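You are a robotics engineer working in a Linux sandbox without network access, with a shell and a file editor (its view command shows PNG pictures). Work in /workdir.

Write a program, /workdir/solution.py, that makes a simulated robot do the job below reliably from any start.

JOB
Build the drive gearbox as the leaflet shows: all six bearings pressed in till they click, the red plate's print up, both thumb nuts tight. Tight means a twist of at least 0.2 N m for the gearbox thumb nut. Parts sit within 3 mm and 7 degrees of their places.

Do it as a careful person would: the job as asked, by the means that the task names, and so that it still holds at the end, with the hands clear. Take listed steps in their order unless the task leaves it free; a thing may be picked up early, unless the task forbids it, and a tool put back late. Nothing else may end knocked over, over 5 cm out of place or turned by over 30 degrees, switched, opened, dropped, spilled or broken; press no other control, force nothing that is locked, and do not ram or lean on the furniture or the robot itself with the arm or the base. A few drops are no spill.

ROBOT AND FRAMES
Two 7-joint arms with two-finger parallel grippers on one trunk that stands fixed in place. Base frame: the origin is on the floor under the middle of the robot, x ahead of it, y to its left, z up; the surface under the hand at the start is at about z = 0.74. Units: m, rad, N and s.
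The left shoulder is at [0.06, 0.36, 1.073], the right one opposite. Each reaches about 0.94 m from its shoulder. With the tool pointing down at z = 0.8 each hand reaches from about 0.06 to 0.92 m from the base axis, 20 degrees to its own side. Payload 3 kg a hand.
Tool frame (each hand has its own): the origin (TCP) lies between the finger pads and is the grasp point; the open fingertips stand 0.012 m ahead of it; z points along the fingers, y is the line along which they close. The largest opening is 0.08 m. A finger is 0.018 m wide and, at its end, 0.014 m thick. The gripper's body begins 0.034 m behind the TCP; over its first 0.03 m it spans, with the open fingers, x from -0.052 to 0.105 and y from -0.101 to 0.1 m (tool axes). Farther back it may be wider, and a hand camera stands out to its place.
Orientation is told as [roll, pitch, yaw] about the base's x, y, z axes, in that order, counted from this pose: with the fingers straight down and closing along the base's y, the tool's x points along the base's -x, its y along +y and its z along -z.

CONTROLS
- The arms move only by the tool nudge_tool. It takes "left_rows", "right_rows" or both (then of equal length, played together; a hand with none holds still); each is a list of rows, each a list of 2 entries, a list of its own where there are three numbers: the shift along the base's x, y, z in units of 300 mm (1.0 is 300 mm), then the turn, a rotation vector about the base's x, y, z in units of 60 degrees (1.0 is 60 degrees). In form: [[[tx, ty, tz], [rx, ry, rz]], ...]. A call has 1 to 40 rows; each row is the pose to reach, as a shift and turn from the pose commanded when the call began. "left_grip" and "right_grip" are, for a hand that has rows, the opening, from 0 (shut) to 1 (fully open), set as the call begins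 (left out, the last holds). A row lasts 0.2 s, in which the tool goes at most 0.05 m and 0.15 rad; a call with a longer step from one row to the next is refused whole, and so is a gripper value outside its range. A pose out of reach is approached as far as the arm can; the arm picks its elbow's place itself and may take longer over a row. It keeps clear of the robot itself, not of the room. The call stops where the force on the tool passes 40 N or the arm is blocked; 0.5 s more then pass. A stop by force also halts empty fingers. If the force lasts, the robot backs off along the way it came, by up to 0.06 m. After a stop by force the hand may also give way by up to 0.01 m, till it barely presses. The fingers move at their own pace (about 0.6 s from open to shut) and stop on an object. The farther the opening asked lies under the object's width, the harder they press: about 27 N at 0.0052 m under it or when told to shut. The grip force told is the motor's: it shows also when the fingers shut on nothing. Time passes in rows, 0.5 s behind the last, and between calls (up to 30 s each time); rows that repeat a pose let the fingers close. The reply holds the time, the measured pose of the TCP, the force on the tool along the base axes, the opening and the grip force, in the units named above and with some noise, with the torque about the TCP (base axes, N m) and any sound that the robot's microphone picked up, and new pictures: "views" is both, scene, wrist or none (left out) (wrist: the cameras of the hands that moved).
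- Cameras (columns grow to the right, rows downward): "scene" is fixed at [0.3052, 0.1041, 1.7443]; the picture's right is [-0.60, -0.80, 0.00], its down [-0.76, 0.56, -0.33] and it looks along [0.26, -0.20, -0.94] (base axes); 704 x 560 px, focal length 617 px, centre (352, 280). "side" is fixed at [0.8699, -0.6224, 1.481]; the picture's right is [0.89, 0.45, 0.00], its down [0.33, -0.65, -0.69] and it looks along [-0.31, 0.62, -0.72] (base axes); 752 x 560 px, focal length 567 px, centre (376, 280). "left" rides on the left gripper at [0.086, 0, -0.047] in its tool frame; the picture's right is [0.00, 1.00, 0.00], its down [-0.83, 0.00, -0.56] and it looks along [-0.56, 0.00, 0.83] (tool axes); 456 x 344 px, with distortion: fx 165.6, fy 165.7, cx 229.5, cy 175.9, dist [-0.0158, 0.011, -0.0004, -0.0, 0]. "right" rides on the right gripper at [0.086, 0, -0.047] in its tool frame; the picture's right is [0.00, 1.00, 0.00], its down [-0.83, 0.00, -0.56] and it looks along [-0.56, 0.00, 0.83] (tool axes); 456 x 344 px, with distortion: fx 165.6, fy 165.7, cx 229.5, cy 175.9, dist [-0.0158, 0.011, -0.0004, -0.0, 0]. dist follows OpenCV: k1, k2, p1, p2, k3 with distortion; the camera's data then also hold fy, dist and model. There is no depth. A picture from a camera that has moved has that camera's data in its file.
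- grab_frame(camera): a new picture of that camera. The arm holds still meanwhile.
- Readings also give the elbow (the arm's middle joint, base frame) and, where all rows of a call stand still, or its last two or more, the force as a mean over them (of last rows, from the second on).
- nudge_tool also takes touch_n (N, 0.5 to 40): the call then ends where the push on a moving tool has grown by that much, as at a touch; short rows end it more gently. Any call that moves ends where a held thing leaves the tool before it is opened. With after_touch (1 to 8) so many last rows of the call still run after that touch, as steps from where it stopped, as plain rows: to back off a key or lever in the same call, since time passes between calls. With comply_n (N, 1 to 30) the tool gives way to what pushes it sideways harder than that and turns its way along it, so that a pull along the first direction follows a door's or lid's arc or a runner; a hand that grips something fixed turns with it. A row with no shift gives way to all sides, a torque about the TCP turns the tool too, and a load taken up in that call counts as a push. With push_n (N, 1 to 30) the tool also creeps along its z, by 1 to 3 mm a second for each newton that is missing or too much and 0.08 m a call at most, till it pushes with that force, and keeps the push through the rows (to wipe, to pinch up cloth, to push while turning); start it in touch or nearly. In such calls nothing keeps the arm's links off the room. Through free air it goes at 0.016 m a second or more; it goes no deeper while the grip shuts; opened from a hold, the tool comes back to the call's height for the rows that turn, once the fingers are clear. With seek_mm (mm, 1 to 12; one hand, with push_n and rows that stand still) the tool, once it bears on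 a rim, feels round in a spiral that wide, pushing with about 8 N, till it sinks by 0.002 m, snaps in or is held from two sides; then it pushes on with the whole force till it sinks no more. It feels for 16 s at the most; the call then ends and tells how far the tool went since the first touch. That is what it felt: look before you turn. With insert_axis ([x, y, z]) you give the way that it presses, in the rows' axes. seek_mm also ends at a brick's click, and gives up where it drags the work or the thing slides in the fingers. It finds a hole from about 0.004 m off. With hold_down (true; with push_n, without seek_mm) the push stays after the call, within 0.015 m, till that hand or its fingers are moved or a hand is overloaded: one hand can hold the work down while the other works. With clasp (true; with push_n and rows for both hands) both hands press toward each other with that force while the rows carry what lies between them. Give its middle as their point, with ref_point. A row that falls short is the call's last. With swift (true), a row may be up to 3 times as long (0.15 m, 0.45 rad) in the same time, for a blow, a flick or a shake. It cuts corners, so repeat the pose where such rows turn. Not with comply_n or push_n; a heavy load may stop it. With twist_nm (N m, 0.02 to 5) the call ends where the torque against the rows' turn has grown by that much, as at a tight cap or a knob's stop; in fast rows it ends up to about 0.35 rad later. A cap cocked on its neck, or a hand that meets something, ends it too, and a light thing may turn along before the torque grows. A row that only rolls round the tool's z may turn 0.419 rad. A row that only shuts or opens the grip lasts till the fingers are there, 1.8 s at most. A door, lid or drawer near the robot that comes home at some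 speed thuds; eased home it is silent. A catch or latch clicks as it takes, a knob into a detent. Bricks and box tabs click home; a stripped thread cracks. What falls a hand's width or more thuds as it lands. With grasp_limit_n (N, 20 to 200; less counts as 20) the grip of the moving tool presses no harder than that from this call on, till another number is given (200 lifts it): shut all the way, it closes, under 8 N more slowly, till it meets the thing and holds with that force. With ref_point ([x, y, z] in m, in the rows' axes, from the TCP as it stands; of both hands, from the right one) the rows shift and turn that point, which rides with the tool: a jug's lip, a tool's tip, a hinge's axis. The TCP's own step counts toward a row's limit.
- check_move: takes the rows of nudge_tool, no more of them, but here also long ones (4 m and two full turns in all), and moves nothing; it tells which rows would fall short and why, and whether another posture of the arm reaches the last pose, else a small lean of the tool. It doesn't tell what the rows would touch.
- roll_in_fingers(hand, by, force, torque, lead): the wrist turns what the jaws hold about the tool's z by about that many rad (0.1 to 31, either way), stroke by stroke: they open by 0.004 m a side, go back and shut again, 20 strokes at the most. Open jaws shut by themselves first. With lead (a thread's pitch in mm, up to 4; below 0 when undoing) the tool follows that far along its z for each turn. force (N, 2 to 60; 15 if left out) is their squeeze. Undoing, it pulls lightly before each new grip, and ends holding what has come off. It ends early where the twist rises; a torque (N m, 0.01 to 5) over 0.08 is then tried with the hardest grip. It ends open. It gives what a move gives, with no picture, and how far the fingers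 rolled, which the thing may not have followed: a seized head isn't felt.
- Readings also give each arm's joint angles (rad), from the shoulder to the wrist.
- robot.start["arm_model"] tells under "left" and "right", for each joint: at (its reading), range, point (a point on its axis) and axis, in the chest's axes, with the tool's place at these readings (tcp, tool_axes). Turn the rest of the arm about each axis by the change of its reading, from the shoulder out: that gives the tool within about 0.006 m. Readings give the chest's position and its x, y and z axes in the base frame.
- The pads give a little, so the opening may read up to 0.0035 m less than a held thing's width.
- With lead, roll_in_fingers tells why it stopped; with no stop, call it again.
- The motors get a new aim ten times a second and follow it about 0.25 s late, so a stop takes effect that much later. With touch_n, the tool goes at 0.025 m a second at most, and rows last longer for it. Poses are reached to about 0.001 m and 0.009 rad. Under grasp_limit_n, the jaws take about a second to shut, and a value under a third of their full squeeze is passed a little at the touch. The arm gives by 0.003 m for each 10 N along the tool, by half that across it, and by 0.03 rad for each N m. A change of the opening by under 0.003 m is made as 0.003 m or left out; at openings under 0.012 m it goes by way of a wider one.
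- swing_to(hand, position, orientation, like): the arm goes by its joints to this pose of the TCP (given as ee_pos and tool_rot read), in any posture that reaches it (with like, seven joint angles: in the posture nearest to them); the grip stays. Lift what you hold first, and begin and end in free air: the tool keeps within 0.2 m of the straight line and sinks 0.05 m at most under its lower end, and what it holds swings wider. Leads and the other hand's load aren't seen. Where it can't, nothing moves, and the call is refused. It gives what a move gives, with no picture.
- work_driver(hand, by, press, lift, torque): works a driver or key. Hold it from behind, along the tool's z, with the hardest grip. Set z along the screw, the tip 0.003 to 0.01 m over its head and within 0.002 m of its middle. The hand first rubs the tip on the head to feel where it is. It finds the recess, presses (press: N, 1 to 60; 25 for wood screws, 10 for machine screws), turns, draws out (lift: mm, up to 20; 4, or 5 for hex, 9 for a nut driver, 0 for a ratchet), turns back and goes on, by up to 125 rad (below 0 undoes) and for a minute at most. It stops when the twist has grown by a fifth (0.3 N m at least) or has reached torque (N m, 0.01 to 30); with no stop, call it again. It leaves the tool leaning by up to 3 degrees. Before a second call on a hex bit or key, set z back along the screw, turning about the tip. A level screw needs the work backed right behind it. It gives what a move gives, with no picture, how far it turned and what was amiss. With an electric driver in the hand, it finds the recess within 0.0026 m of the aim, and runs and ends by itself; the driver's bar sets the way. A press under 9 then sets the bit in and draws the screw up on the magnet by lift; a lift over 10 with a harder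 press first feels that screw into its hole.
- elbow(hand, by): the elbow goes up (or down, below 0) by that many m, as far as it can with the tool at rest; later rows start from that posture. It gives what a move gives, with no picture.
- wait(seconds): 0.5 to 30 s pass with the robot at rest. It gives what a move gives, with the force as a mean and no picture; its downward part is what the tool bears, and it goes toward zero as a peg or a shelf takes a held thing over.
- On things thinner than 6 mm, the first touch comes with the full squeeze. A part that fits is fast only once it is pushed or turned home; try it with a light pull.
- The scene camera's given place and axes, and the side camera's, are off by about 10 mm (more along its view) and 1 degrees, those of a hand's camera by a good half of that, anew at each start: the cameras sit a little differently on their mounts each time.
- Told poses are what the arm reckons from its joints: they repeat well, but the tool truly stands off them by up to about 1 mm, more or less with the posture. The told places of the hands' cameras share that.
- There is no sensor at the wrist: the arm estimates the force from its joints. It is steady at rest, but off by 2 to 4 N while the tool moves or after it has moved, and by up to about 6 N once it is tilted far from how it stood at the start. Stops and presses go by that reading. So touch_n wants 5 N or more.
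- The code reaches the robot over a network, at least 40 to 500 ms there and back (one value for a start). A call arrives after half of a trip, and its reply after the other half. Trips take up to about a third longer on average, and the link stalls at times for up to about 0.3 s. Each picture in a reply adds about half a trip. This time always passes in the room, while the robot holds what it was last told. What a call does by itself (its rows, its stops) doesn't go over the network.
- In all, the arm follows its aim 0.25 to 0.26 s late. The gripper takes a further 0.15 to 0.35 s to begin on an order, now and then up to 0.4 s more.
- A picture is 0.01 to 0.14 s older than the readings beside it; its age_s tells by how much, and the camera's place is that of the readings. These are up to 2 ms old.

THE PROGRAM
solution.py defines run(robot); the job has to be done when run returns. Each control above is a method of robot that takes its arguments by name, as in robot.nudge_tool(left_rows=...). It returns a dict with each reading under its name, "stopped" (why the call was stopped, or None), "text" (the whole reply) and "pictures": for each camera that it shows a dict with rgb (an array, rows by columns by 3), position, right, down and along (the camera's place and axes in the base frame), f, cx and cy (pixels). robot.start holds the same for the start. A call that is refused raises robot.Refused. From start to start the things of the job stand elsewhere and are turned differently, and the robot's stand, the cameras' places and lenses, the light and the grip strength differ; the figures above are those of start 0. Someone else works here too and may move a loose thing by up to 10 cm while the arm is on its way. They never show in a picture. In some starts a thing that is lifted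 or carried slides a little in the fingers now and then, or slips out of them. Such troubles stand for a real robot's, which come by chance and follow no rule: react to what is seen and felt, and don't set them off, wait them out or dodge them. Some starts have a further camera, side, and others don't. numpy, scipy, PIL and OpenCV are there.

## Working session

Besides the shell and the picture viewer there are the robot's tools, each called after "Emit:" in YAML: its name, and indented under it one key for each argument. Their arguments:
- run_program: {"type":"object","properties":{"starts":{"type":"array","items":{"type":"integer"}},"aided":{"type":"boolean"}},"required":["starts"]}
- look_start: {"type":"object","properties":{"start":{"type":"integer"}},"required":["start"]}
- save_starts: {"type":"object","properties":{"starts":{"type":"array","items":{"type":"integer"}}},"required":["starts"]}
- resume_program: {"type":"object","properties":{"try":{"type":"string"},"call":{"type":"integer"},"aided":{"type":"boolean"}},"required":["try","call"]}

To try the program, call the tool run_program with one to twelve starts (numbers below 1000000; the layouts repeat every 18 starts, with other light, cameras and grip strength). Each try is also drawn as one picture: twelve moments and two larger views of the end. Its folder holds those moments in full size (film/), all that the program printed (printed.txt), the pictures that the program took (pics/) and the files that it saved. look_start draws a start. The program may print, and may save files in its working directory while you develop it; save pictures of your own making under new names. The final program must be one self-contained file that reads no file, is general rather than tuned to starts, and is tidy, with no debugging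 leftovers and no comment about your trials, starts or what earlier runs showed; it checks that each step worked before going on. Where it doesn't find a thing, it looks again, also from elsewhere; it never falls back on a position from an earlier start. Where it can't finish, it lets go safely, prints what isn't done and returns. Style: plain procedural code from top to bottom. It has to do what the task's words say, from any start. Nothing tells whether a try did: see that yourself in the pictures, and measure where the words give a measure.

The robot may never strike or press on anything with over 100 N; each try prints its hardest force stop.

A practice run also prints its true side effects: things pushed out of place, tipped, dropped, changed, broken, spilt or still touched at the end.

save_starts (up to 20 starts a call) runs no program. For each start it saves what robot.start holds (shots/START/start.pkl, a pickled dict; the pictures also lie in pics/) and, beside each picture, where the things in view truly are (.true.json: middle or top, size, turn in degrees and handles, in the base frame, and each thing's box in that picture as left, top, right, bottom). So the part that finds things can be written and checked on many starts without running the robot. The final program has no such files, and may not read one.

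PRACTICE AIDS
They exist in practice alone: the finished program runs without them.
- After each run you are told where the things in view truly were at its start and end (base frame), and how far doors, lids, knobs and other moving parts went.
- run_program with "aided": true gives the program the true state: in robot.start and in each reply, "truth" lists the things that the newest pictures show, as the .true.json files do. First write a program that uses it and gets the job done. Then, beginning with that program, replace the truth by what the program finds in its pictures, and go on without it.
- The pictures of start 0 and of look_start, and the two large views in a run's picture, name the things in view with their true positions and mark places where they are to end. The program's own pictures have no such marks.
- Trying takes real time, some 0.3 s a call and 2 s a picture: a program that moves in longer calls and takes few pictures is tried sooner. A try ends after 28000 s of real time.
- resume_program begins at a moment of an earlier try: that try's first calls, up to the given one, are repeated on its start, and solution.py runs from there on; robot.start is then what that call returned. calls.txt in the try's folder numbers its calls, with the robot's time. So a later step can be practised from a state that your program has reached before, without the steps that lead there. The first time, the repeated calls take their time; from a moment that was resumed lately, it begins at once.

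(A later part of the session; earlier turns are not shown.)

```bash
cd /workdir; cat src/a_head.py src/b_vision.py
```

```text
"""Builds the drive gearbox of the leaflet with two arms, the scene camera and the hand cameras."""
from types import SimpleNamespace

import cv2
import numpy as np
from scipy import ndimage
from scipy.optimize import least_squares
from scipy.spatial import cKDTree
from scipy.spatial.transform import Rotation

MM = 0.001
TABLE = 0.74
RACK, STAND = 0.747, 0.754   # the heights at which the long shaft and the plate are laid out


# ---------------------------------------------------------------- the kit
# A shape is an array of upright rounded boxes, one a row: x, y, half length and half width of
# the straight sides, corner radius, bottom, top. A row without height is a line on a face.

def disc(radius, bottom, top=None, x=0.0, y=0.0):
    return [x, y, 0, 0, radius, bottom, bottom if top is None else top]


def shape(*rows):
    return np.array(rows, float).reshape(-1, 7) * MM


def ring_part(colour, radius, height, bore, width, hold=16.5):
    return SimpleNamespace(colour=colour, radius=radius * MM, height=height * MM, bore=bore * MM,
                           width=width * MM, hold=hold * MM,
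                           shape=shape(disc(radius, 0, height), disc(bore, height)))


def shaft_part(height, hold):
    return SimpleNamespace(colour='grey', radius=7.3 * MM, height=height * MM, bore=0.0,
                           width=12.7 * MM, hold=hold * MM,
                           shape=shape(disc(4.75, 0, 10.5), disc(6.8, 10.5, 36), disc(4.75, 36, height - 0.6),
                                       disc(4.2, height)))


# width: between the fingers; hold: height of the TCP over the part's foot when it is gripped
KIT = {
    'bearing': ring_part('grey', 15.7, 9, 4.85, 30.3, hold=17),
    'short shaft': shaft_part(48, hold=35),
    'long shaft': shaft_part(66, hold=40),
    'small black gear': ring_part('dark', 12.5, 12, 6.85, 23.3),
    'large black gear': ring_part('dark', 27.5, 12, 6.85, 54.3),
    'small bronze gear': ring_part('bronze', 15, 12, 6.85, 28.6),
    'large bronze gear': ring_part('bronze', 25, 12, 6.85, 49.2),
    'spacer': ring_part('light', 10.5, 13.5, 6.85, 19.6),
    'standoff': ring_part('blue', 7.8, 29.4, 3.15, 15.0, hold=28),
    'nut': ring_part('green', 12.6, 13, 3.15, 24.4, hold=17.5),
}
KIT['bearing'].shape = shape(disc(14.25, 0, 7), disc(15.7, 7, 9), disc(11.7, 9), disc(9.2, 9), disc(4.85, 9))

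# The frames of the base and of the plate lie in the middle hole, with x toward OUT.
SPOTS = {'IN': (-40.5, 0), 'MID': (0, 0), 'OUT': (40.5, 0), 'IN stud': (-75.8, -14), 'OUT stud': (82.2, 14)}
HOLES, STUDS = ('IN', 'MID', 'OUT'), ('IN stud', 'OUT stud')
KIT['base'] = SimpleNamespace(
    colour='dark', height=14 * MM,
    shape=shape([2.3, 0, 91, 30, 6, 6, 14], *[disc(14.35, 14, None, *SPOTS[s]) for s in HOLES],
                *[disc(2.6, 14, 63.3, *SPOTS[s]) for s in STUDS]))
KIT['plate'] = SimpleNamespace(
    colour='red', height=6 * MM, width=16.8 * MM, hold=13.9 * MM,
    shape=shape([3.2, 0, 88, 23, 6, 0, 6], *[disc(14.2, 6, None, *SPOTS[s]) for s in HOLES],
                *[disc(2.85, 6, None, *SPOTS[s]) for s in STUDS]))


def step(kind, spot, entry, release, seat):
    """Heights of the part's foot: where it first meets its place, is let go, and ends."""
    return SimpleNamespace(kind=kind, spot=spot, at=np.array([*SPOTS[spot], 0]) * MM,
                           entry=entry * MM, release=release * MM, seat=seat * MM)


LEAFLET = [
    *[step('bearing', spot, 14, 12, 7.5) for spot in HOLES],
    step('short shaft', 'IN', 16.5, 6, 6),
    step('short shaft', 'MID', 16.5, 6, 6),
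    step('long shaft', 'OUT', 16.5, 6, 6),
    step('small black gear', 'IN', 54, 16.5, 16.5),
    step('large black gear', 'MID', 54, 16.5, 16.5),
    step('spacer', 'OUT', 72, 29, 16.5),
    step('spacer', 'IN', 54, 28.5, 28.5),
    step('small bronze gear', 'MID', 54, 28.5, 28.5),
    step('large bronze gear', 'OUT', 72, 30, 30),
    *[step('standoff', spot, 63.3, 14, 14) for spot in STUDS],
    step('plate', 'MID', 63.3, 56, 43.4),
    step('bearing', 'IN', 54, 48, 43),
    step('bearing', 'MID', 54, 48, 43),
    step('bearing', 'OUT', 72, 48, 43),
    *[step('nut', spot, 63.3, 56.5, 49.4) for spot in STUDS],
]
SHOULDER = 42 * MM   # where the hexagon of a seated shaft ends


# ---------------------------------------------------------------- geometry
# A pose is x, y, z of the foot, and yaw.

def about_z(angle):
    return Rotation.from_euler('z', angle).as_matrix()


def wrapped(angle):
    return (angle + np.pi) % (2 * np.pi) - np.pi


def placed(points, pose):
    return np.asarray(points) @ about_z(pose[3]).T + pose[:3]


def outside(row, x, y):
    """How far x, y lie outside the footprint of one row of a shape."""
    return np.hypot(np.maximum(abs(x - row[0]) - row[2], 0), np.maximum(abs(y - row[1]) - row[3], 0)) - row[4]


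def rim(row):
    """Points round the footprint of one row of a shape, and their outward normals."""
    x, y, half_x, half_y, radius = row[:5]
    count = 4 * int(np.clip(radius / MM, 3, 12))
    angle = (np.arange(count) + 0.5) * 2 * np.pi / count
    normals = np.c_[np.cos(angle), np.sin(angle)]
    points = np.sign(normals) * [half_x, half_y] + radius * normals
    for normal in np.array([[1, 0], [-1, 0], [0, 1], [0, -1]]):
        along = abs(normal[::-1]) * [half_x, half_y]
        side = np.linspace(-along, along, int(along.sum() / MM)) + normal * [half_x + radius, half_y + radius]
        points, normals = np.vstack([points, side]), np.vstack([normals, np.tile(normal, (len(side), 1))])
    return points + [x, y], normals


def shifted(solids, by):
    return solids + [by[0], by[1], 0, 0, 0, by[2], by[2]]


def tops(solids):
    """Points all over the tops of the solids."""
    points = []
    for row in solids[solids[:, 6] > solids[:, 5]]:
        reach = row[2:4] + row[4]
        x, y = np.mgrid[-reach[0]:reach[0]:4 * MM, -reach[1]:reach[1]:4 * MM].reshape(2, -1) + row[:2, None]
        xy = np.vstack([np.c_[x, y][outside(row, x, y) < 0], rim(row)[0]])
        points.append(np.c_[xy, np.full(len(xy), row[6])])
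    return np.vstack(points)


def hidden(points, eye, solids):
    """Which points the solids hide from the eye."""
    result = np.zeros(len(points), bool)
    for row in solids[solids[:, 6] > solids[:, 5]]:
        low = np.maximum(points[:, 2] + 0.5 * MM, row[5])
        heights = np.linspace(low, row[6], 4 + int((row[6] - row[5]) / (2 * MM)))
        share = (heights - points[:, 2]) / (eye[2] - points[:, 2])
        x, y = (points[:, k] + share * (eye[k] - points[:, k]) for k in (0, 1))
        result |= (low < row[6]) & (outside(row, x, y) < -0.5 * MM).any(axis=0)
    return result


def contours(solids, eye):
    """Points on the edges of the solids that face the eye, and the edges' directions."""
    points, tangents = [], []
    for row in solids:
        xy, normals = rim(row)
        along = np.c_[-normals[:, 1], normals[:, 0], np.zeros(len(xy))]
        points.append(np.c_[xy, np.full(len(xy), row[6])])
        tangents.append(along)
        if row[6] == row[5]:
            continue
        facing = np.sum((eye[:2] - xy) * normals, axis=1) > 0
        points.append(np.c_[xy, np.full(len(xy), row[5])][facing][::2])
        tangents.append(along[facing][::2])
        toward = eye[:2] - row[:2]
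        if row[2] == 0 and np.hypot(*toward) > 2 * row[4]:
            heights = np.arange(row[5] + MM, row[6], 1.5 * MM)
            for side in (-1, 1):
                angle = np.arctan2(toward[1], toward[0]) + side * np.arccos(row[4] / np.hypot(*toward))
                foot = row[:2] + row[4] * np.array([np.cos(angle), np.sin(angle)])
                points.append(np.c_[np.tile(foot, (len(heights), 1)), heights])
                tangents.append(np.tile([0, 0, 1.0], (len(heights), 1)))
    return np.vstack(points), np.vstack(tangents)


# ---------------------------------------------------------------- seeing

def as_view(picture, error=np.zeros(6)):
    """A picture with its camera's pose, corrected by a shift and a turn in the camera's axes."""
    u, _, vt = np.linalg.svd(np.array([picture['right'], picture['down'], picture['along']], float).T)
    axes = u @ vt
    return SimpleNamespace(picture=picture, eye=np.array(picture['position']) + axes @ error[:3],
                           axes=axes @ Rotation.from_rotvec(error[3:]).as_matrix(), tones=None, edges=None)


def project(view, points):
    picture = view.picture
    local = (np.asarray(points) - view.eye) @ view.axes
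    depth = np.maximum(local[..., 2], MM)
    x, y = local[..., 0] / depth, local[..., 1] / depth
    k1, k2, p1, p2, k3 = picture.get('dist', (0, 0, 0, 0, 0))
    r2 = np.minimum(x * x + y * y, 4)
    radial = 1 + r2 * (k1 + r2 * (k2 + r2 * k3))
    x, y = (x * radial + 2 * p1 * x * y + p2 * (r2 + 2 * x * x),
            y * radial + 2 * p2 * x * y + p1 * (r2 + 2 * y * y))
    return np.stack([picture['f'] * x + picture['cx'], picture.get('fy', picture['f']) * y + picture['cy']], -1)


def in_picture(view, pixels, margin=2):
    rows, columns = view.picture['rgb'].shape[:2]
    return np.all((pixels >= margin) & (pixels <= [columns - 1 - margin, rows - 1 - margin]), axis=-1)


def sample(image, pixels, method=cv2.INTER_LINEAR):
    return cv2.remap(image, pixels.astype(np.float32), None, method, borderMode=cv2.BORDER_REPLICATE)


def ramp(value, start, end):
    return np.clip((value - start) / (end - start), 0, 1)


def tones(view):
    """Log brightness, blueness and greenness of each pixel, less those of the table's wood."""
    if view.tones is None:
        log = np.log(cv2.GaussianBlur(view.picture['rgb'].astype(np.float32), (0, 0), 0.7) + 8)
        red, green, blue = log[..., 0], log[..., 1], log[..., 2]
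        image = np.dstack([log.mean(axis=2), blue - red, green - (red + blue) / 2])
        some = image[::3, ::3].reshape(-1, 3)
        wood = np.array([0, -0.62, 0.1])
        for spread in (0.3, 0.15, 0.1):
            near = np.hypot(some[:, 1] - wood[1], 3 * (some[:, 2] - wood[2])) < spread
            wood = np.median(some[near], axis=0) if near.any() else wood
        view.tones = (image - wood).astype(np.float32)
    return view.tones


def top_view(view, middle, half, z, step):
    """The level plane at height z round `middle`, as maps of each colour; rows run along x."""
    x, y = (middle[k] + step * np.arange(-round(half[k] / step), round(half[k] / step) + 1) for k in (0, 1))
    pixels = project(view, np.stack(np.broadcast_arrays(x[:, None], y[None, :], z), -1))
    seen = in_picture(view, pixels)
    bright, blue, green = np.moveaxis(sample(tones(view), pixels), 2, 0)
    wood = seen & (abs(blue) < 0.1) & (abs(green) < 0.05)
    bright = bright - (np.median(bright[wood]) if wood.mean() > 0.1 else 0)
    maps = {'green': ramp(green, 0.15, 0.3) * ramp(blue, 0, 0.2),
            'red': ramp(green, -0.16, -0.28) * ramp(blue, -0.05, -0.2),
            'bronze': ramp(blue, -0.08, -0.2) * ramp(green, 0.04, 0.1)}
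    maps['blue'] = ramp(blue, 0.58, 0.8) * (1 - maps['green'])
    coloured = np.max(list(maps.values()), axis=0)
    maps['grey'] = ramp(blue, 0.08, 0.3) * (1 - coloured)
    maps['dark'] = np.maximum(maps['grey'] * ramp(bright, -0.1, -0.35), ramp(bright, -0.7, -1.0) * (1 - coloured))
    maps['light'] = maps['grey'] * ramp(bright, -0.6, -0.3)
    maps['thing'] = np.max([coloured, maps['grey'], maps['dark']], axis=0)
    maps = {name: (image * seen).astype(np.float32) for name, image in maps.items()}
    return dict(maps, bright=bright.astype(np.float32), warmth=-blue, seen=seen, x=x, y=y)


def mean_over(image, mask):
    return cv2.filter2D(image, -1, (mask / mask.sum()).astype(np.float32), borderType=cv2.BORDER_REPLICATE)


def match_part(view, kind, middle, half, foot, step=MM):
    """How well an upright part of this kind fits at each place within `half` of `middle`."""
    part = KIT[kind]
    top = foot + part.height
    circles = []
    for row in part.shape[part.shape[:, 6] > part.shape[:, 5]]:
        for z in np.linspace(row[5], row[6], 8):
            scale = (view.eye[2] - top) / (view.eye[2] - foot - z)
            circles.append([*((np.array(middle[:2]) - view.eye[:2]) * (scale - 1)), row[4] * scale])
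    circles = np.array(circles)
    margin = int((np.abs(circles[:, :2]).max() + part.radius + 6 * MM) / step) + 1
    x, y = np.mgrid[-margin:margin + 1, -margin:margin + 1] * step
    radius = np.hypot(x, y)
    off_body = np.min([np.hypot(x - c[0], y - c[1]) - c[2] for c in circles], axis=0)
    maps = top_view(view, middle, [half + margin * step] * 2, top, step)
    if 'shaft' in kind:
        shoulder = circles[15]
        off_shoulder = np.hypot(x - shoulder[0], y - shoulder[1]) - shoulder[2]
        off_journal = np.min([np.hypot(x - c[0], y - c[1]) - c[2] for c in circles[16:]], axis=0)
        around = (off_body > 1.5 * MM) & (np.minimum(off_shoulder, off_journal) < 5 * MM)
        score = (0.6 * mean_over(maps['grey'], radius < 4 * MM)
                 + 0.4 * mean_over(maps['grey'], (off_shoulder < 0) & (off_journal > 0))
                 - mean_over(maps['thing'], around))
    else:
        face = (radius > part.bore + 0.5 * MM) & (radius < part.radius - MM)
        score = (mean_over(maps[part.colour], face)
                 - mean_over(maps['thing'], (off_body > 2 * MM) & (off_body < 5 * MM)))
        score -= 0.3 * (1 - mean_over(maps[part.colour], face & (radius > part.radius - 3 * MM)))
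        if part.colour in ('grey', 'dark'):
            rings = (abs(radius - 7 * MM) < MM) | (abs(radius - 13.7 * MM) < MM)
            seal = mean_over(maps['bright'], rings) - mean_over(maps['bright'], abs(radius - 10.4 * MM) < MM)
            score *= ramp(seal, -0.05, 0.15) if kind == 'bearing' else 1
    inner = slice(margin, -margin)
    return score[inner, inner], maps['x'][inner], maps['y'][inner]


def edges(view):
    """Edge strength across each of eight directions, as eight pictures one under the other."""
    if view.edges is None:
        rgb = cv2.GaussianBlur(view.picture['rgb'].astype(np.float32), (0, 0), 0.6) + 8
        colour = cv2.GaussianBlur(rgb, (0, 0), 1.5)
        colour /= np.linalg.norm(colour, axis=2, keepdims=True)
        level = cv2.GaussianBlur(np.linalg.norm(rgb, axis=2), (0, 0), 6)[..., None]
        slopes = []
        for dx, dy in ((1, 0), (0, 1)):
            slope = cv2.Sobel(rgb, -1, dx, dy, scale=1 / 8) / level
            slopes.append(3 * slope - 2 * colour * np.sum(slope * colour, axis=2, keepdims=True))
        xx, xy, yy = (np.sum(slopes[i] * slopes[j], axis=2) for i, j in ((0, 0), (0, 1), (1, 1)))
        layers = []
        for angle in np.arange(8) * np.pi / 8:
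            c, s = float(np.cos(angle)), float(np.sin(angle))
            strength = np.sqrt(np.maximum(c * c * xx + 2 * c * s * xy + s * s * yy, 0))
            layers.append(strength / (strength + 0.12))
        view.edges = np.vstack(layers)
    return view.edges


def align(view, solids, pose, spread, others=shape(), wanted=None):
    """Moves the pose by up to `spread` till the edges of the solids lie on those of the picture.

    `others` are solids in the same frame that only hide; `wanted` picks among pixels. Returns
    the pose and how much stronger the edges are on the contours than just beside them.
    """
    pose, spread = np.array(pose, float), np.array(spread, float)
    rows = view.picture['rgb'].shape[0]
    free = np.flatnonzero(spread)
    for coarse in (True, False):
        eye = (view.eye - pose[:3]) @ about_z(pose[3])
        points, tangents = contours(solids, eye)
        pixels = project(view, placed(points, pose))
        keep = in_picture(view, pixels, 6) & ~hidden(points, eye, np.vstack([solids, others]))
        keep &= wanted(pixels) if wanted else True
        if keep.sum() < 12:
            return pose, 0.0
        points, tangents, pixels = points[keep], tangents[keep], pixels[keep]
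        along = project(view, placed(points + 1e-4 * tangents, pose)) - pixels
        across = np.arctan2(along[:, 0], -along[:, 1])
        layer = np.c_[np.zeros(len(points)), np.round(across * 8 / np.pi) % 8 * rows]
        rates = np.array([(project(view, placed(points, pose + 1e-5 * np.eye(4)[k])) - pixels) / 1e-5 for k in free])
        pixel_step = 1 / np.percentile(np.linalg.norm(rates, axis=2), 90, axis=1)
        move = np.zeros(len(free))
        for step, counts in ([(1.0, np.minimum(np.ceil(spread[free] / pixel_step), 14))] if coarse else
                             [(size, [2] * len(free)) for size in (0.6, 0.25, 0.1)]):
            ranges = [np.arange(-n, n + 1) * step * size for n, size in zip(counts, pixel_step)]
            tries = move + np.stack(np.meshgrid(*ranges), -1).reshape(-1, len(free))
            method = cv2.INTER_LINEAR if coarse else cv2.INTER_CUBIC
            scores = [sample(edges(view), np.clip(pixels + np.tensordot(some, rates, 1), 0, [1e4, rows - 1]) + layer,
                             method).mean(axis=1) for some in np.array_split(tries, 1 + len(tries) // 2000)]
            move = tries[np.concatenate(scores).argmax()]
        pose[free] += move
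    offsets = np.array([0, -3, 3])[:, None, None] * np.c_[np.cos(across), np.sin(across)]
    on, *beside = sample(edges(view), pixels + np.tensordot(move, rates, 1) + offsets + layer).mean(axis=1)
    return pose, float(on - np.mean(beside))


def find_part(view, kind, guess, within, wanted=None):
    """The pose of an upright part of this kind near the guess, and its score by colour and edges."""
    score, x, y = match_part(view, kind, guess, within, guess[2])
    i, j = np.unravel_index(score.argmax(), score.shape)
    # A glint spoils a gear's colour, but not its edges.
    glint = 'gear' in kind and score[i, j] < 0.55
    start, spread = (guess[:2], 6 * MM) if glint else ((x[i], y[j]), 1.5 * MM)
    pose, contrast = align(view, KIT[kind].shape, [*start, guess[2], 0], [spread, spread, 0, 0], wanted=wanted)
    return pose, 9 * contrast if glint else float(score[i, j]) + 2 * contrast


def match_outline(image, step, outline, holes=False, margin=0):
    """The cell and the angle at which an outline best covers a map's high values, and its score."""
    reach = int((np.hypot(*outline[2:4]) + outline[4] + 11 * MM) / step) + 1
    x, y = np.mgrid[-reach:reach + 1, -reach:reach + 1] * step
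    matches = []
    for angle in np.radians(np.arange(0, 180, 3)):
        u, v = x * np.cos(angle) + y * np.sin(angle), y * np.cos(angle) - x * np.sin(angle)
        off = outside(outline, u + outline[0], v)
        face = (off < -2 * MM) & ~(holes & (abs(u) < 60 * MM) & (abs(v) < 16 * MM))
        score = mean_over(image, face) - mean_over(image, (off > 4 * MM) & (off < 11 * MM))
        score = score[margin:len(score) - margin, margin:score.shape[1] - margin]
        matches.append((np.add(np.unravel_index(score.argmax(), score.shape), margin), angle, float(score.max())))
    return max(matches, key=lambda match: match[2])


def find_slab(view, kind, guess, within, colours=(), wanted=None):
    """The pose of the base or the plate near the guess, and its score."""
    slab, step = KIT[kind], 2.5 * MM
    outline, margin = slab.shape[0], int(0.115 / step)
    maps = top_view(view, guess, [within + margin * step] * 2, guess[2] + slab.height, step)
    image = np.max([maps[colour] for colour in (slab.colour, *colours)], axis=0)
    (i, j), yaw, score = match_outline(image, step, outline, True, margin)
    middle = [maps['x'][i], maps['y'][j], guess[2]]
    fits = [align(view, slab.shape, [*placed([-outline[0], 0, 0], [*middle, turn]), turn],
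                  [7 * MM, 7 * MM, 0, 0.06], wanted=wanted) for turn in (yaw, yaw - np.pi)]
    return max(fits, key=lambda fit: fit[1])[0], score
```

```bash
cd /workdir; cat src/c_motion.py src/d_survey.py
```

```text
# ---------------------------------------------------------------- moving
# A tool pose is x, y, z, yaw (not wrapped), pitch and roll. A positive pitch lifts the camera.

SIDES = {'left': 1, 'right': -1}
FAST, CARRY, NEAR, SLOW = 0.24, 0.16, 0.04, 0.0075   # m/s
TIPS = 12.4 * MM              # from the TCP to the fingertips
WRIST_TURN = (-3.2, 1.6)      # the part of the last joint's range in which the arm keeps its posture


class Setback(Exception):
    """Something went otherwise than planned, and the step has to be begun anew."""


def tool(position, yaw, pitch=0.0):
    return np.array([*position[:3], yaw, pitch, 0.0])


def at_height(pose, z):
    return np.array([*pose[:2], z, *pose[3:]])


def turn_of(pose):
    return Rotation.from_euler('xyz', pose[:2:-1])


def tool_axes(pose):
    return turn_of(pose).as_matrix() * [-1, 1, -1]


def shoulder_of(hand):
    return np.array([0.06, 0.36 * SIDES[hand], 1.073])


def yaws_at(hand, position, count=19):
    """The yaws that the hand can take at this place, from the least to the greatest."""
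    x, y = position[:2] - shoulder_of(hand)[:2]
    return np.sort(np.arctan2(y, x) + SIDES[hand] * np.linspace(*WRIST_TURN, count))


def spare_reach(hand, pose):
    """How much farther the arm could stretch at this pose; below zero it is out of reach."""
    axis = tool_axes(pose)[:, 2]
    flange = pose[:3] - 0.207 * axis - shoulder_of(hand)
    along = flange @ axis
    stretch = np.hypot(along, np.linalg.norm(flange - along * axis) - 0.088)
    return min(0.712 - stretch, SIDES[hand] * pose[1] + 0.34)


def clearance(points, pose, opening):
    """The least distance from the hand to the points, which are the tops of things."""
    jaw = opening / 2 / MM
    boxes = np.array([  # least and greatest x, least and greatest |y|, front z, in the tool's axes
        [-9, 9, jaw, jaw + 14.5, 12.4], [-10, 10, jaw, jaw + 17, -4], [-10, 10, jaw, jaw + 21, -10],
        [-11, 11, jaw, jaw + 27, -19], [-20, 20, -101, 101, -30.5], [-52, 105, -23, 23, -45],
        [-33, 33, -101, 101, -45], [-60, 60, -60, 60, -100]])[:, :, None] * MM
    near = points[np.hypot(*(points[:, :2] - pose[:2]).T) < 0.17]
    x, y, z = ((near - pose[:3]) @ tool_axes(pose)).T
    gaps = np.array([np.maximum(boxes[:, 0] - x, x - boxes[:, 1]),
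                     np.maximum(boxes[:, 2] - abs(y), abs(y) - boxes[:, 3]), z - boxes[:, 4]])
    return (np.linalg.norm(np.maximum(gaps, 0), axis=0) + np.minimum(gaps.max(axis=0), 0)).min(initial=0.1)


def note(job, reply):
    job.read.update(reply)
    job.heard += str(reply.get('heard', ''))


def where(job, hand):
    """The measured pose of the tool."""
    roll, pitch, yaw = job.read[hand + '_tool_rot']
    near = job.aim[hand][3]
    return np.array([*job.read[hand + '_ee_pos'], near + wrapped(yaw - near), pitch, roll])


def move(job, hand, *legs, opening=None, turn_rate=0.7, rest=0, **options):
    """Takes the tool along legs of (pose, speed). Returns whether a touch or a twist ended it."""
    poses = [job.aim[hand]]
    for goal, speed in legs:
        change = goal - poses[-1]
        seconds = max(np.linalg.norm(change[:3]) / speed, np.linalg.norm(change[3:]) / turn_rate)
        poses += list(np.linspace(poses[-1], goal, 2 + int(seconds / 0.2))[1:])
    poses = poses[1:] + poses[-1:] * max(rest, not legs)
    if opening is not None:
        options[hand + '_grip'] = min(opening / 0.08, 1)
    for first in range(0, len(poses), 40):
        start, some = job.aim[hand], poses[first:first + 40]
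        rows = [[((pose - start)[:3] / 0.3).tolist(),
                 ((turn_of(pose) * turn_of(start).inv()).as_rotvec() / (np.pi / 3)).tolist()] for pose in some]
        reply = job.robot.nudge_tool(**{hand + '_rows': rows}, **options)
        note(job, reply)
        short = 'out of reach' in reply['text'] and np.linalg.norm(where(job, hand)[:3] - some[-1][:3]) > 8 * MM
        if not reply['stopped'] and not short:
            job.aim[hand] = some[-1]
            continue
        job.aim[hand] = (start + some[-1]) / 2
        job.aim[hand] = where(job, hand)
        if short or 'left the tool' in reply['stopped'] or not ('asked' in reply['stopped'] or 'seek_mm' in options):
            raise Setback(reply['stopped'] or 'the arm fell short')
        if 'touch_n' in options:
            job.aim[hand] = at_height(start, job.aim[hand][2])
        return True
    return False


def settle(job, hand, goal, within, speed=NEAR):
    """Goes to a pose and takes out what the joints' friction leaves."""
    move(job, hand, (goal, speed), rest=1)
    for _ in range(3):
        error = goal - where(job, hand)
        if np.hypot(*error[:2]) < within:
            return
        move(job, hand, (job.aim[hand] + error * [0.6, 0.6, 0.5, 0.6, 0, 0], NEAR))


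def feel_down(job, hand, z):
    """Sinks slowly to z or till something bears the tool; returns the height that it reached."""
    move(job, hand, (at_height(job.aim[hand], z), SLOW), touch_n=7)
    return where(job, hand)[2]


def set_fingers(job, hand, opening):
    """Opens or shuts the fingers, and returns the width at which they stand."""
    move(job, hand, opening=opening, rest=2)
    return job.read[hand + '_grip_width']


def park(job):
    """Takes the hand that is at work out of the way and out of the scene camera's view."""
    hand = job.busy
    if hand:
        here = job.aim[hand]
        rest = tool([0.3, 0.53 * SIDES[hand], 1.0], 0)
        if here[2] < 0.97:
            inward = np.r_[(shoulder_of(hand) - here[:3])[:2] * (spare_reach(hand, here) < 0.06) / 15, 0, 0, 0, 0]
            move(job, hand, (at_height(here, max(here[2], 0.85)), CARRY / 2), (at_height(here + inward, 0.98), FAST))
        try:
            note(job, job.robot.swing_to(hand=hand, position=rest[:3].tolist(), orientation=[0, 0, 0],
                                         like=[-0.6, -0.6, 0, 2.6, 0, 1.1, -0.6]))
            job.aim[hand] = rest
            job.aim[hand] = where(job, hand)
        except job.robot.Refused:
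            move(job, hand, (rest, FAST))
        job.busy = None


def travel(job, hand, goal, opening=None):
    """Goes to a pose over everything that stands between, and no higher than that takes."""
    if job.busy != hand:
        park(job)
    job.busy = hand
    points, start = obstacles(job), job.aim[hand]
    width = max(opening or 0, job.read[hand + '_grip_width'])
    count = 2 + int(max(np.linalg.norm((goal - start)[:2]) / 0.02, abs(goal[3] - start[3]) / 0.2))
    path = np.linspace(start, goal, count)
    tree = cKDTree(points[:, :2])
    for pose in path:
        pose[2] = min(pose[2], goal[2]) if job.held else pose[2]
        if job.held:
            under = placed(job.held.points, held_pose(job, pose))
            around = sum(tree.query_ball_point(under[::3, :2], 15 * MM), [])
            pose[2] += max(points[around, 2].max(initial=TABLE + 6 * MM) + 12 * MM - held_pose(job, pose)[2], 0)
        while clearance(points, pose, width) < 9 * MM:
            pose[2] += 4 * MM
    heights = ndimage.maximum_filter1d(path[:, 2], 3) if job.held else path[:, 2]
    peak = heights.argmax()
    path[:, 2] = np.r_[np.maximum.accumulate(heights[:peak]), np.maximum.accumulate(heights[peak:][::-1])[::-1]]
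    speed = CARRY if job.held else FAST
    legs = [(path[0], speed / 2)] if path[0, 2] > start[2] + MM else []
    corners = np.r_[abs(np.diff(path[:, 2], 2)) > 0.1 * MM, True]
    legs += [(pose, speed) for pose in path[1:][corners]] + [(goal, speed / 2)]
    move(job, hand, *legs, opening=opening)


def hand_view(job, hand):
    """What the hand's camera sees now, with a test for the pixels that the fingers leave free."""
    view = as_view(job.robot.grab_frame(camera=hand)['pictures'][hand], job.errors[hand])
    here = where(job, hand)
    fingers = project(view, here[:3] + tool_axes(here) @ [9 * MM, 0, TIPS])[1]
    view.free = lambda pixels: pixels[:, 1] < fingers - 4
    return view


def held_pose(job, pose):
    """The pose of the held part when the tool is at this pose."""
    return np.r_[placed(job.held.offset[:3], pose), pose[3] + job.held.offset[3]]


def tool_for(offset, pose, pitch):
    """The tool's pose that puts a part, which lies at this offset from the TCP, at this pose."""
    yaw = pose[3] - offset[3]
    return tool(pose[:3] - about_z(yaw) @ offset[:3], yaw, pitch)


# ---------------------------------------------------------------- finding the things

WORK_MIDDLE, WORK_HALF = (0.62, 0.02), (0.36, 0.52)
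CELL = 2.5 * MM


def built_solids(job, kinds=KIT):
    """The base and those of its parts that are of these kinds, in the base's frame."""
    return np.vstack([KIT['base'].shape] + [shifted(KIT[done.kind].shape, done.at + [0, 0, done.seat])
                                            for done in job.done if done.kind in kinds])


def obstacles(job, without=None):
    """Points on the tops of all that stands on the table."""
    base = [*job.base[:2], TABLE, job.base[3]]
    loose = [placed(tops(KIT[part.kind].shape), part.pose) for part in job.parts if part is not without]
    return np.vstack([job.clutter, *job.blocked, placed(tops(built_solids(job)), base), *loose])


def lacking(job, kind):
    """How many parts of this kind are still needed and not in sight or in the hand."""
    have = job.parts + ([job.held] if job.held else [])
    return sum(s.kind == kind for s in LEAFLET[len(job.done):]) - sum(part.kind == kind for part in have)


def scan(view, kinds, middle, half):
    """The places in a picture that look like upright parts of these kinds."""
    found, tile = [], max(0.025, 0.08 * (view.eye[2] - TABLE))
    for x in middle[0] + np.arange(tile - half[0], half[0], 2 * tile):
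        for y in middle[1] + np.arange(tile - half[1], half[1], 2 * tile):
            for kind in kinds:
                foot = RACK if kind == 'long shaft' else TABLE
                score, xs, ys = match_part(view, kind, (x, y), tile + 3 * MM, foot, 1.25 * MM)
                peaks = (score == cv2.dilate(score, np.ones((11, 11)))) & (score > 0.2)
                found += [SimpleNamespace(kind=kind, pose=np.array([xs[i], ys[j], foot, 0]), score=score[i, j])
                          for i, j in np.argwhere(peaks[1:-1, 1:-1]) + 1]
    return found


def covers(kind, pose, points, margin):
    """Which points lie over or near the footprint of a thing."""
    x, y, _ = ((np.asarray(points) - pose[:3]) @ about_z(pose[3])).T
    return np.min([outside(row, x, y) for row in KIT[kind].shape], axis=0) < margin


def adopt(job, candidates):
    """Takes the likeliest candidates for the parts that are lacking."""
    for part in candidates:
        part.score += sum(weight for kind, pose, weight in job.verdicts
                          if kind == part.kind and np.hypot(*(part.pose - pose)[:2]) < 0.012)
    for part in sorted(candidates, key=lambda part: -part.score):
        place, margin = part.pose[:3], KIT[part.kind].radius - 3 * MM
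        taken = any(covers(other.kind, other.pose, place, margin) for other in job.parts)
        if lacking(job, part.kind) > 0 and part.score > 0.25 and not (taken or covers('base', job.base, place, margin)):
            job.parts.append(part)


def large_things(view, maps, cells):
    """Masks of what is larger than any small part, and of the wooden rack."""
    labels, _ = ndimage.label(maps['thing'] > 0.4)
    spans = [max(side.stop - side.start for side in box) for box in ndimage.find_objects(labels)]
    large = np.array([0, *spans])[labels] * CELL > 0.07
    wood = maps['seen'] & (maps['thing'] < 0.2) & ~ndimage.binary_dilation(large, iterations=3)
    warmth = np.where(wood, maps['warmth'], 0)
    warmth = np.clip(warmth - ndimage.median_filter(warmth, (1, 61)), 0, 0.1)
    outline = shape([0, 0, 68, 15, 4, 0, 29])[0]
    (i, j), angle, score = match_outline(warmth, CELL, outline)
    middle = cells[i, j] + (view.eye - cells[i, j]) * 0.02 / (view.eye[2] - TABLE)
    x, y, _ = np.moveaxis((cells - middle) @ about_z(angle), -1, 0)
    return large, (outside(outline, x, y) < 2 * MM) & (score > 0.03)


def cell_of(cells, points):
    index = np.round((np.asarray(points)[..., :2] - cells[0, 0, :2]) / CELL).astype(int)
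    return tuple(np.moveaxis(np.clip(index, 0, np.array(cells.shape[:2]) - 1), -1, 0))


def find_clutter(job, view, cells, large, rack, maps):
    """Points on the tops of the things that are not known parts of the kit."""
    stand, unseen = np.zeros(large.shape, bool), ~maps['seen']
    small, _ = ndimage.label(ndimage.binary_opening((maps['thing'] > 0.5) & ~large, np.ones((3, 3))))
    for thing in [SimpleNamespace(kind='base', pose=job.base), *job.parts]:
        seen_at = cells + (view.eye - cells) * min(KIT[thing.kind].height, 0.03) / (view.eye[2] - TABLE)
        margin = {'base': 0.022, 'plate': 0.012}.get(thing.kind, 0.004)
        own = covers(thing.kind, thing.pose, seen_at.reshape(-1, 3), margin).reshape(large.shape)
        large = large & ~own
        small[np.isin(small, small[own])] = 0
        stand |= own & (thing.kind == 'plate' and thing.pose[2] > TABLE + 7 * MM)
    large = ndimage.binary_closing(large, np.ones((3, 3))) | large
    off_table = large & (cells[..., 0] < 0.34)
    sheet = large & ~off_table & ndimage.maximum_filter(ndimage.uniform_filter(1.0 * (large | unseen), 55) > 0.9, 75)
    box = ndimage.binary_erosion(large, iterations=7)
    low = np.select([off_table, box, sheet, large, rack, stand, small > 0, unseen],
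                    [0, 0.052, 0.02, 0.012, 0.029, 0.013, 0.014, 0], -1)

    # The largest things are taken to lean back from their near edge, as the leaflet does.
    run = np.zeros(large.shape)
    for row in range(1, len(run)):
        run[row] = (ndimage.maximum_filter1d(run[row - 1], 3) + CELL) * sheet[row]
    rays = view.eye - cells[sheet]
    high = cells[sheet] + rays * (1.73 * run[sheet] / (rays[:, 2] - 1.73 * rays[:, 0]))[:, None] + [0, 0, 0.012]
    flat = (cells + low[..., None] * [0, 0, 1])[::2, ::2][low[::2, ::2] >= 0]
    return np.vstack([flat, high[sheet[cell_of(cells, high)] & (high[:, 2] < 0.95)][::3]])


def find_gearbox(job, view, guess, within, wanted=None):
    """The pose of the base near the guess, going by the plate once that covers it; and its score."""
    plate = next((done for done in job.done if done.kind == 'plate'), None)
    if plate:
        pose, score = find_slab(view, 'plate', [*guess[:2], TABLE + plate.seat], within, wanted=wanted)
    else:
        pose, score = find_slab(view, 'base', [*guess[:2], TABLE], within, ('bronze',) * bool(job.done), wanted)
    if job.done and np.cos(pose[3] - job.base[3]) < 0:
        pose[:3] = placed([2 * KIT['base'].shape[0, 0], 0, 0], pose)
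        pose[3] += np.pi
    return at_height(pose, TABLE), score


def read_scene(job):
    """Finds the base, the loose parts and all else that stands in the way in the scene picture."""
    view = as_view(job.scene, job.errors['scene'])
    base, _ = find_gearbox(job, view, (0.55, -0.04), 0.33)
    if job.base is None or np.hypot(*(base - job.base)[:2]) > 0.01 or abs(np.sin(base[3] - job.base[3])) > 0.1:
        job.base, job.base_known = base, False
    job.parts = []
    if lacking(job, 'plate'):
        plate, score = find_slab(view, 'plate', [0.62, -0.04, STAND], 0.3)
        job.parts += [SimpleNamespace(kind='plate', pose=plate, score=score)] * (score > 0.5)

    maps = top_view(view, np.add(WORK_MIDDLE, (0.05, 0)), np.add(WORK_HALF, (0.12, 0.1)), TABLE, CELL)
    cells = np.stack(np.broadcast_arrays(maps['x'][:, None], maps['y'], TABLE), -1)
    large, rack = large_things(view, maps, cells)
    beside_large = ndimage.binary_dilation(large, iterations=4)
    candidates = scan(view, [kind for kind in KIT if kind != 'plate' and lacking(job, kind)], WORK_MIDDLE, WORK_HALF)
    for part in candidates:
        cell = cell_of(cells, part.pose)
        part.score -= 0.3 * (beside_large[cell] and part.score < 0.8)
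        part.score -= 0.25 * {'short shaft': rack[cell], 'long shaft': not rack[cell]}.get(part.kind, 0)
    adopt(job, candidates)
    job.clutter = find_clutter(job, view, cells, large, rack, maps)


def survey(job):
    park(job)
    job.scene = job.robot.grab_frame(camera='scene')['pictures']['scene']
    read_scene(job)


def search(job, kind):
    """Looks over the table with the hands' cameras till a part of this kind is found."""
    places = np.mgrid[0.38:0.9:0.24, -0.36:0.5:0.24].reshape(2, -1).T
    for x, y in sorted(places, key=lambda place: np.hypot(*(place - job.last_held[:2]))):
        hand = max(job.calibrated, key=lambda hand: spare_reach(hand, tool([x, y, 0.93], 0)) + 0.1 * (hand == job.busy))
        travel(job, hand, tool([min(x - 0.03, 0.74), y, 0.93], 0))
        move(job, hand)
        adopt(job, [part for part in scan(hand_view(job, hand), [kind], (x, y), (0.14, 0.14)) if part.score > 0.4])
        if any(part.kind == kind for part in job.parts):
            return
    raise Setback(f'no {kind} is to be seen')


def camera_error(sightings, point, spread):
    """The camera's error and the point's x, y that best explain the (picture, pixel) sightings."""
    def misses(guess):
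        seen = [project(as_view(picture, guess[:6]), [*guess[6:], point[2]]) - pixel for picture, pixel in sightings]
        return np.r_[np.concatenate(seen) / 0.15, guess[:6] / spread]
    fit = least_squares(misses, np.r_[np.zeros(6), point[:2]], x_scale=0.01)
    return fit.x[:6], np.array([*fit.x[6:], point[2]]), abs(fit.fun[:-6]).max() * 0.15


def calibrate(job, hand):
    """Learns how the hand's camera sits, by looking at one bearing from several sides."""
    def awkwardness(part):
        pose = tool([*part.pose[:2], 0.83], 0)
        others = obstacles(job, part)
        distance = np.hypot(*(others[:, :2] - pose[:2]).T)
        return (max(0.08 - spare_reach(hand, pose), 0) * 100 + (distance[others[:, 2] > 0.82].min(initial=1) < 0.19) * 5
                + max(0.04 - distance.min(), 0) * 100 + (part.kind != 'bearing') * 2 - 5 * part.score
                - spare_reach(hand, pose))

    part = min((part for part in job.parts if part.kind in ('bearing', 'spacer', 'nut')), key=awkwardness)
    lift = np.array([0, 0, KIT[part.kind].height])
    spread = np.array([0.006, 0.006, 0.012, 0.012, 0.012, 0.012])
    top, sightings, middle = part.pose[:3] + lift, [], part.pose[:3]
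    yaws = yaws_at(hand, top, 25)[::-SIDES[hand]]
    job.errors[hand] = np.zeros(6)
    for turn, ahead, aside, z in ((5, 0, 0, 0.92), (4, 0.04, 0, 0.83), (8, 0, 0.07, 0.83), (8, 0, -0.07, 0.83),
                                  (8, 0, 0, 0.83), (15, 0, 0, 0.83), (21, 0, 0, 0.83)):
        travel(job, hand, tool(placed([ahead, aside, 0], [*top[:2], z, yaws[turn]]), yaws[turn]), opening=0.06)
        view = hand_view(job, hand)
        pose, score = find_part(view, part.kind, top - lift, 0.012 if sightings else 0.03)
        if score < 0.62:
            raise Setback(f'no {part.kind} where the scene camera saw one')
        sightings.append((view.picture, project(view, pose[:3] + lift)))
        job.errors[hand], top, worst = camera_error(sightings, top, spread)
    for _ in range(2):
        views = [as_view(picture, job.errors[hand]) for picture, _ in sightings]
        poses = [align(view, KIT[part.kind].shape, [*top - lift, 0], [2 * MM, 2 * MM, 0, 0])[0] for view in views]
        sightings = [(view.picture, project(view, pose[:3] + lift)) for view, pose in zip(views, poses)]
        job.errors[hand], top, worst = camera_error(sightings, top, spread)
    if worst > 0.9:
        job.verdicts.append((part.kind, part.pose, -0.2))
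        raise Setback(f"the views of the {hand} hand's camera disagree")
    job.landmarks.append((project(as_view(job.scene, job.errors['scene']), middle + lift), top))
    job.calibrated.add(hand)


def fit_base(job, view, spread=7 * MM):
    """Measures the base anew in a hand's picture; returns whether it was there."""
    hiding = built_solids(job)
    if job.held:
        pose = held_pose(job, where(job, job.busy))
        inside = (pose[:3] - job.base[:3]) @ about_z(job.base[3])
        hiding = np.vstack([hiding, shifted(KIT[job.held.kind].shape, inside)])
    hiding = hiding + [0, 0, 0, 0, 0.4 * MM, 0, 0]
    crisp = built_solids(job, ('bearing', 'plate'))
    pose, _ = align(view, crisp, [*job.base[:2], TABLE, job.base[3]], [spread, spread, 0, spread / 0.15], hiding, view.free)
    pose, contrast = align(view, crisp, pose, [1.5 * MM, 1.5 * MM, 2 * MM, 0.01], hiding, view.free)
    if contrast > 0.1:
        job.base = pose
    return contrast > 0.1


def find_base(job):
    """Looks at the whole base from near by, to learn its place and which end is which."""
    hand = max(job.calibrated, key=lambda hand: spare_reach(hand, tool(job.base, 0)) + 0.1 * (hand == job.busy))
    yaw = min(yaws_at(hand, job.base), key=lambda yaw: abs(np.cos(yaw - job.base[3])) + 0.1 * abs(yaw))
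    travel(job, hand, tool(placed([0.02, 0, 0.13], [*job.base[:3], yaw]), yaw))
    view = hand_view(job, hand)
    job.base, score = find_gearbox(job, view, job.base, 0.03, view.free)
    job.base_known = score > 0.4 and fit_base(job, view)
    if not job.base_known:
        raise Setback('no base where the scene camera saw it')


def get_bearings(job):
    """Calibrates the hands' cameras, and corrects the scene camera by what they measure."""
    for hand in SIDES:
        if hand not in job.calibrated:
            calibrate(job, hand)
    scene, rough = as_view(job.scene, job.errors['scene']), job.base
    find_base(job)
    ends = np.array([[-0.0877, 0, 0.014], [0.0923, 0, 0.014]])
    seen = project(scene, placed(ends[::1 if np.cos(rough[3] - job.base[3]) > 0 else -1], rough))
    pixels, points = map(np.array, zip(*job.landmarks, *zip(seen, placed(ends, job.base))))
    job.errors['scene'] = least_squares(
        lambda error: np.r_[(project(as_view(job.scene, error), points) - pixels).ravel(), error / 0.015],
        np.zeros(6), x_scale=0.01, loss='soft_l1').x
    read_scene(job)
```

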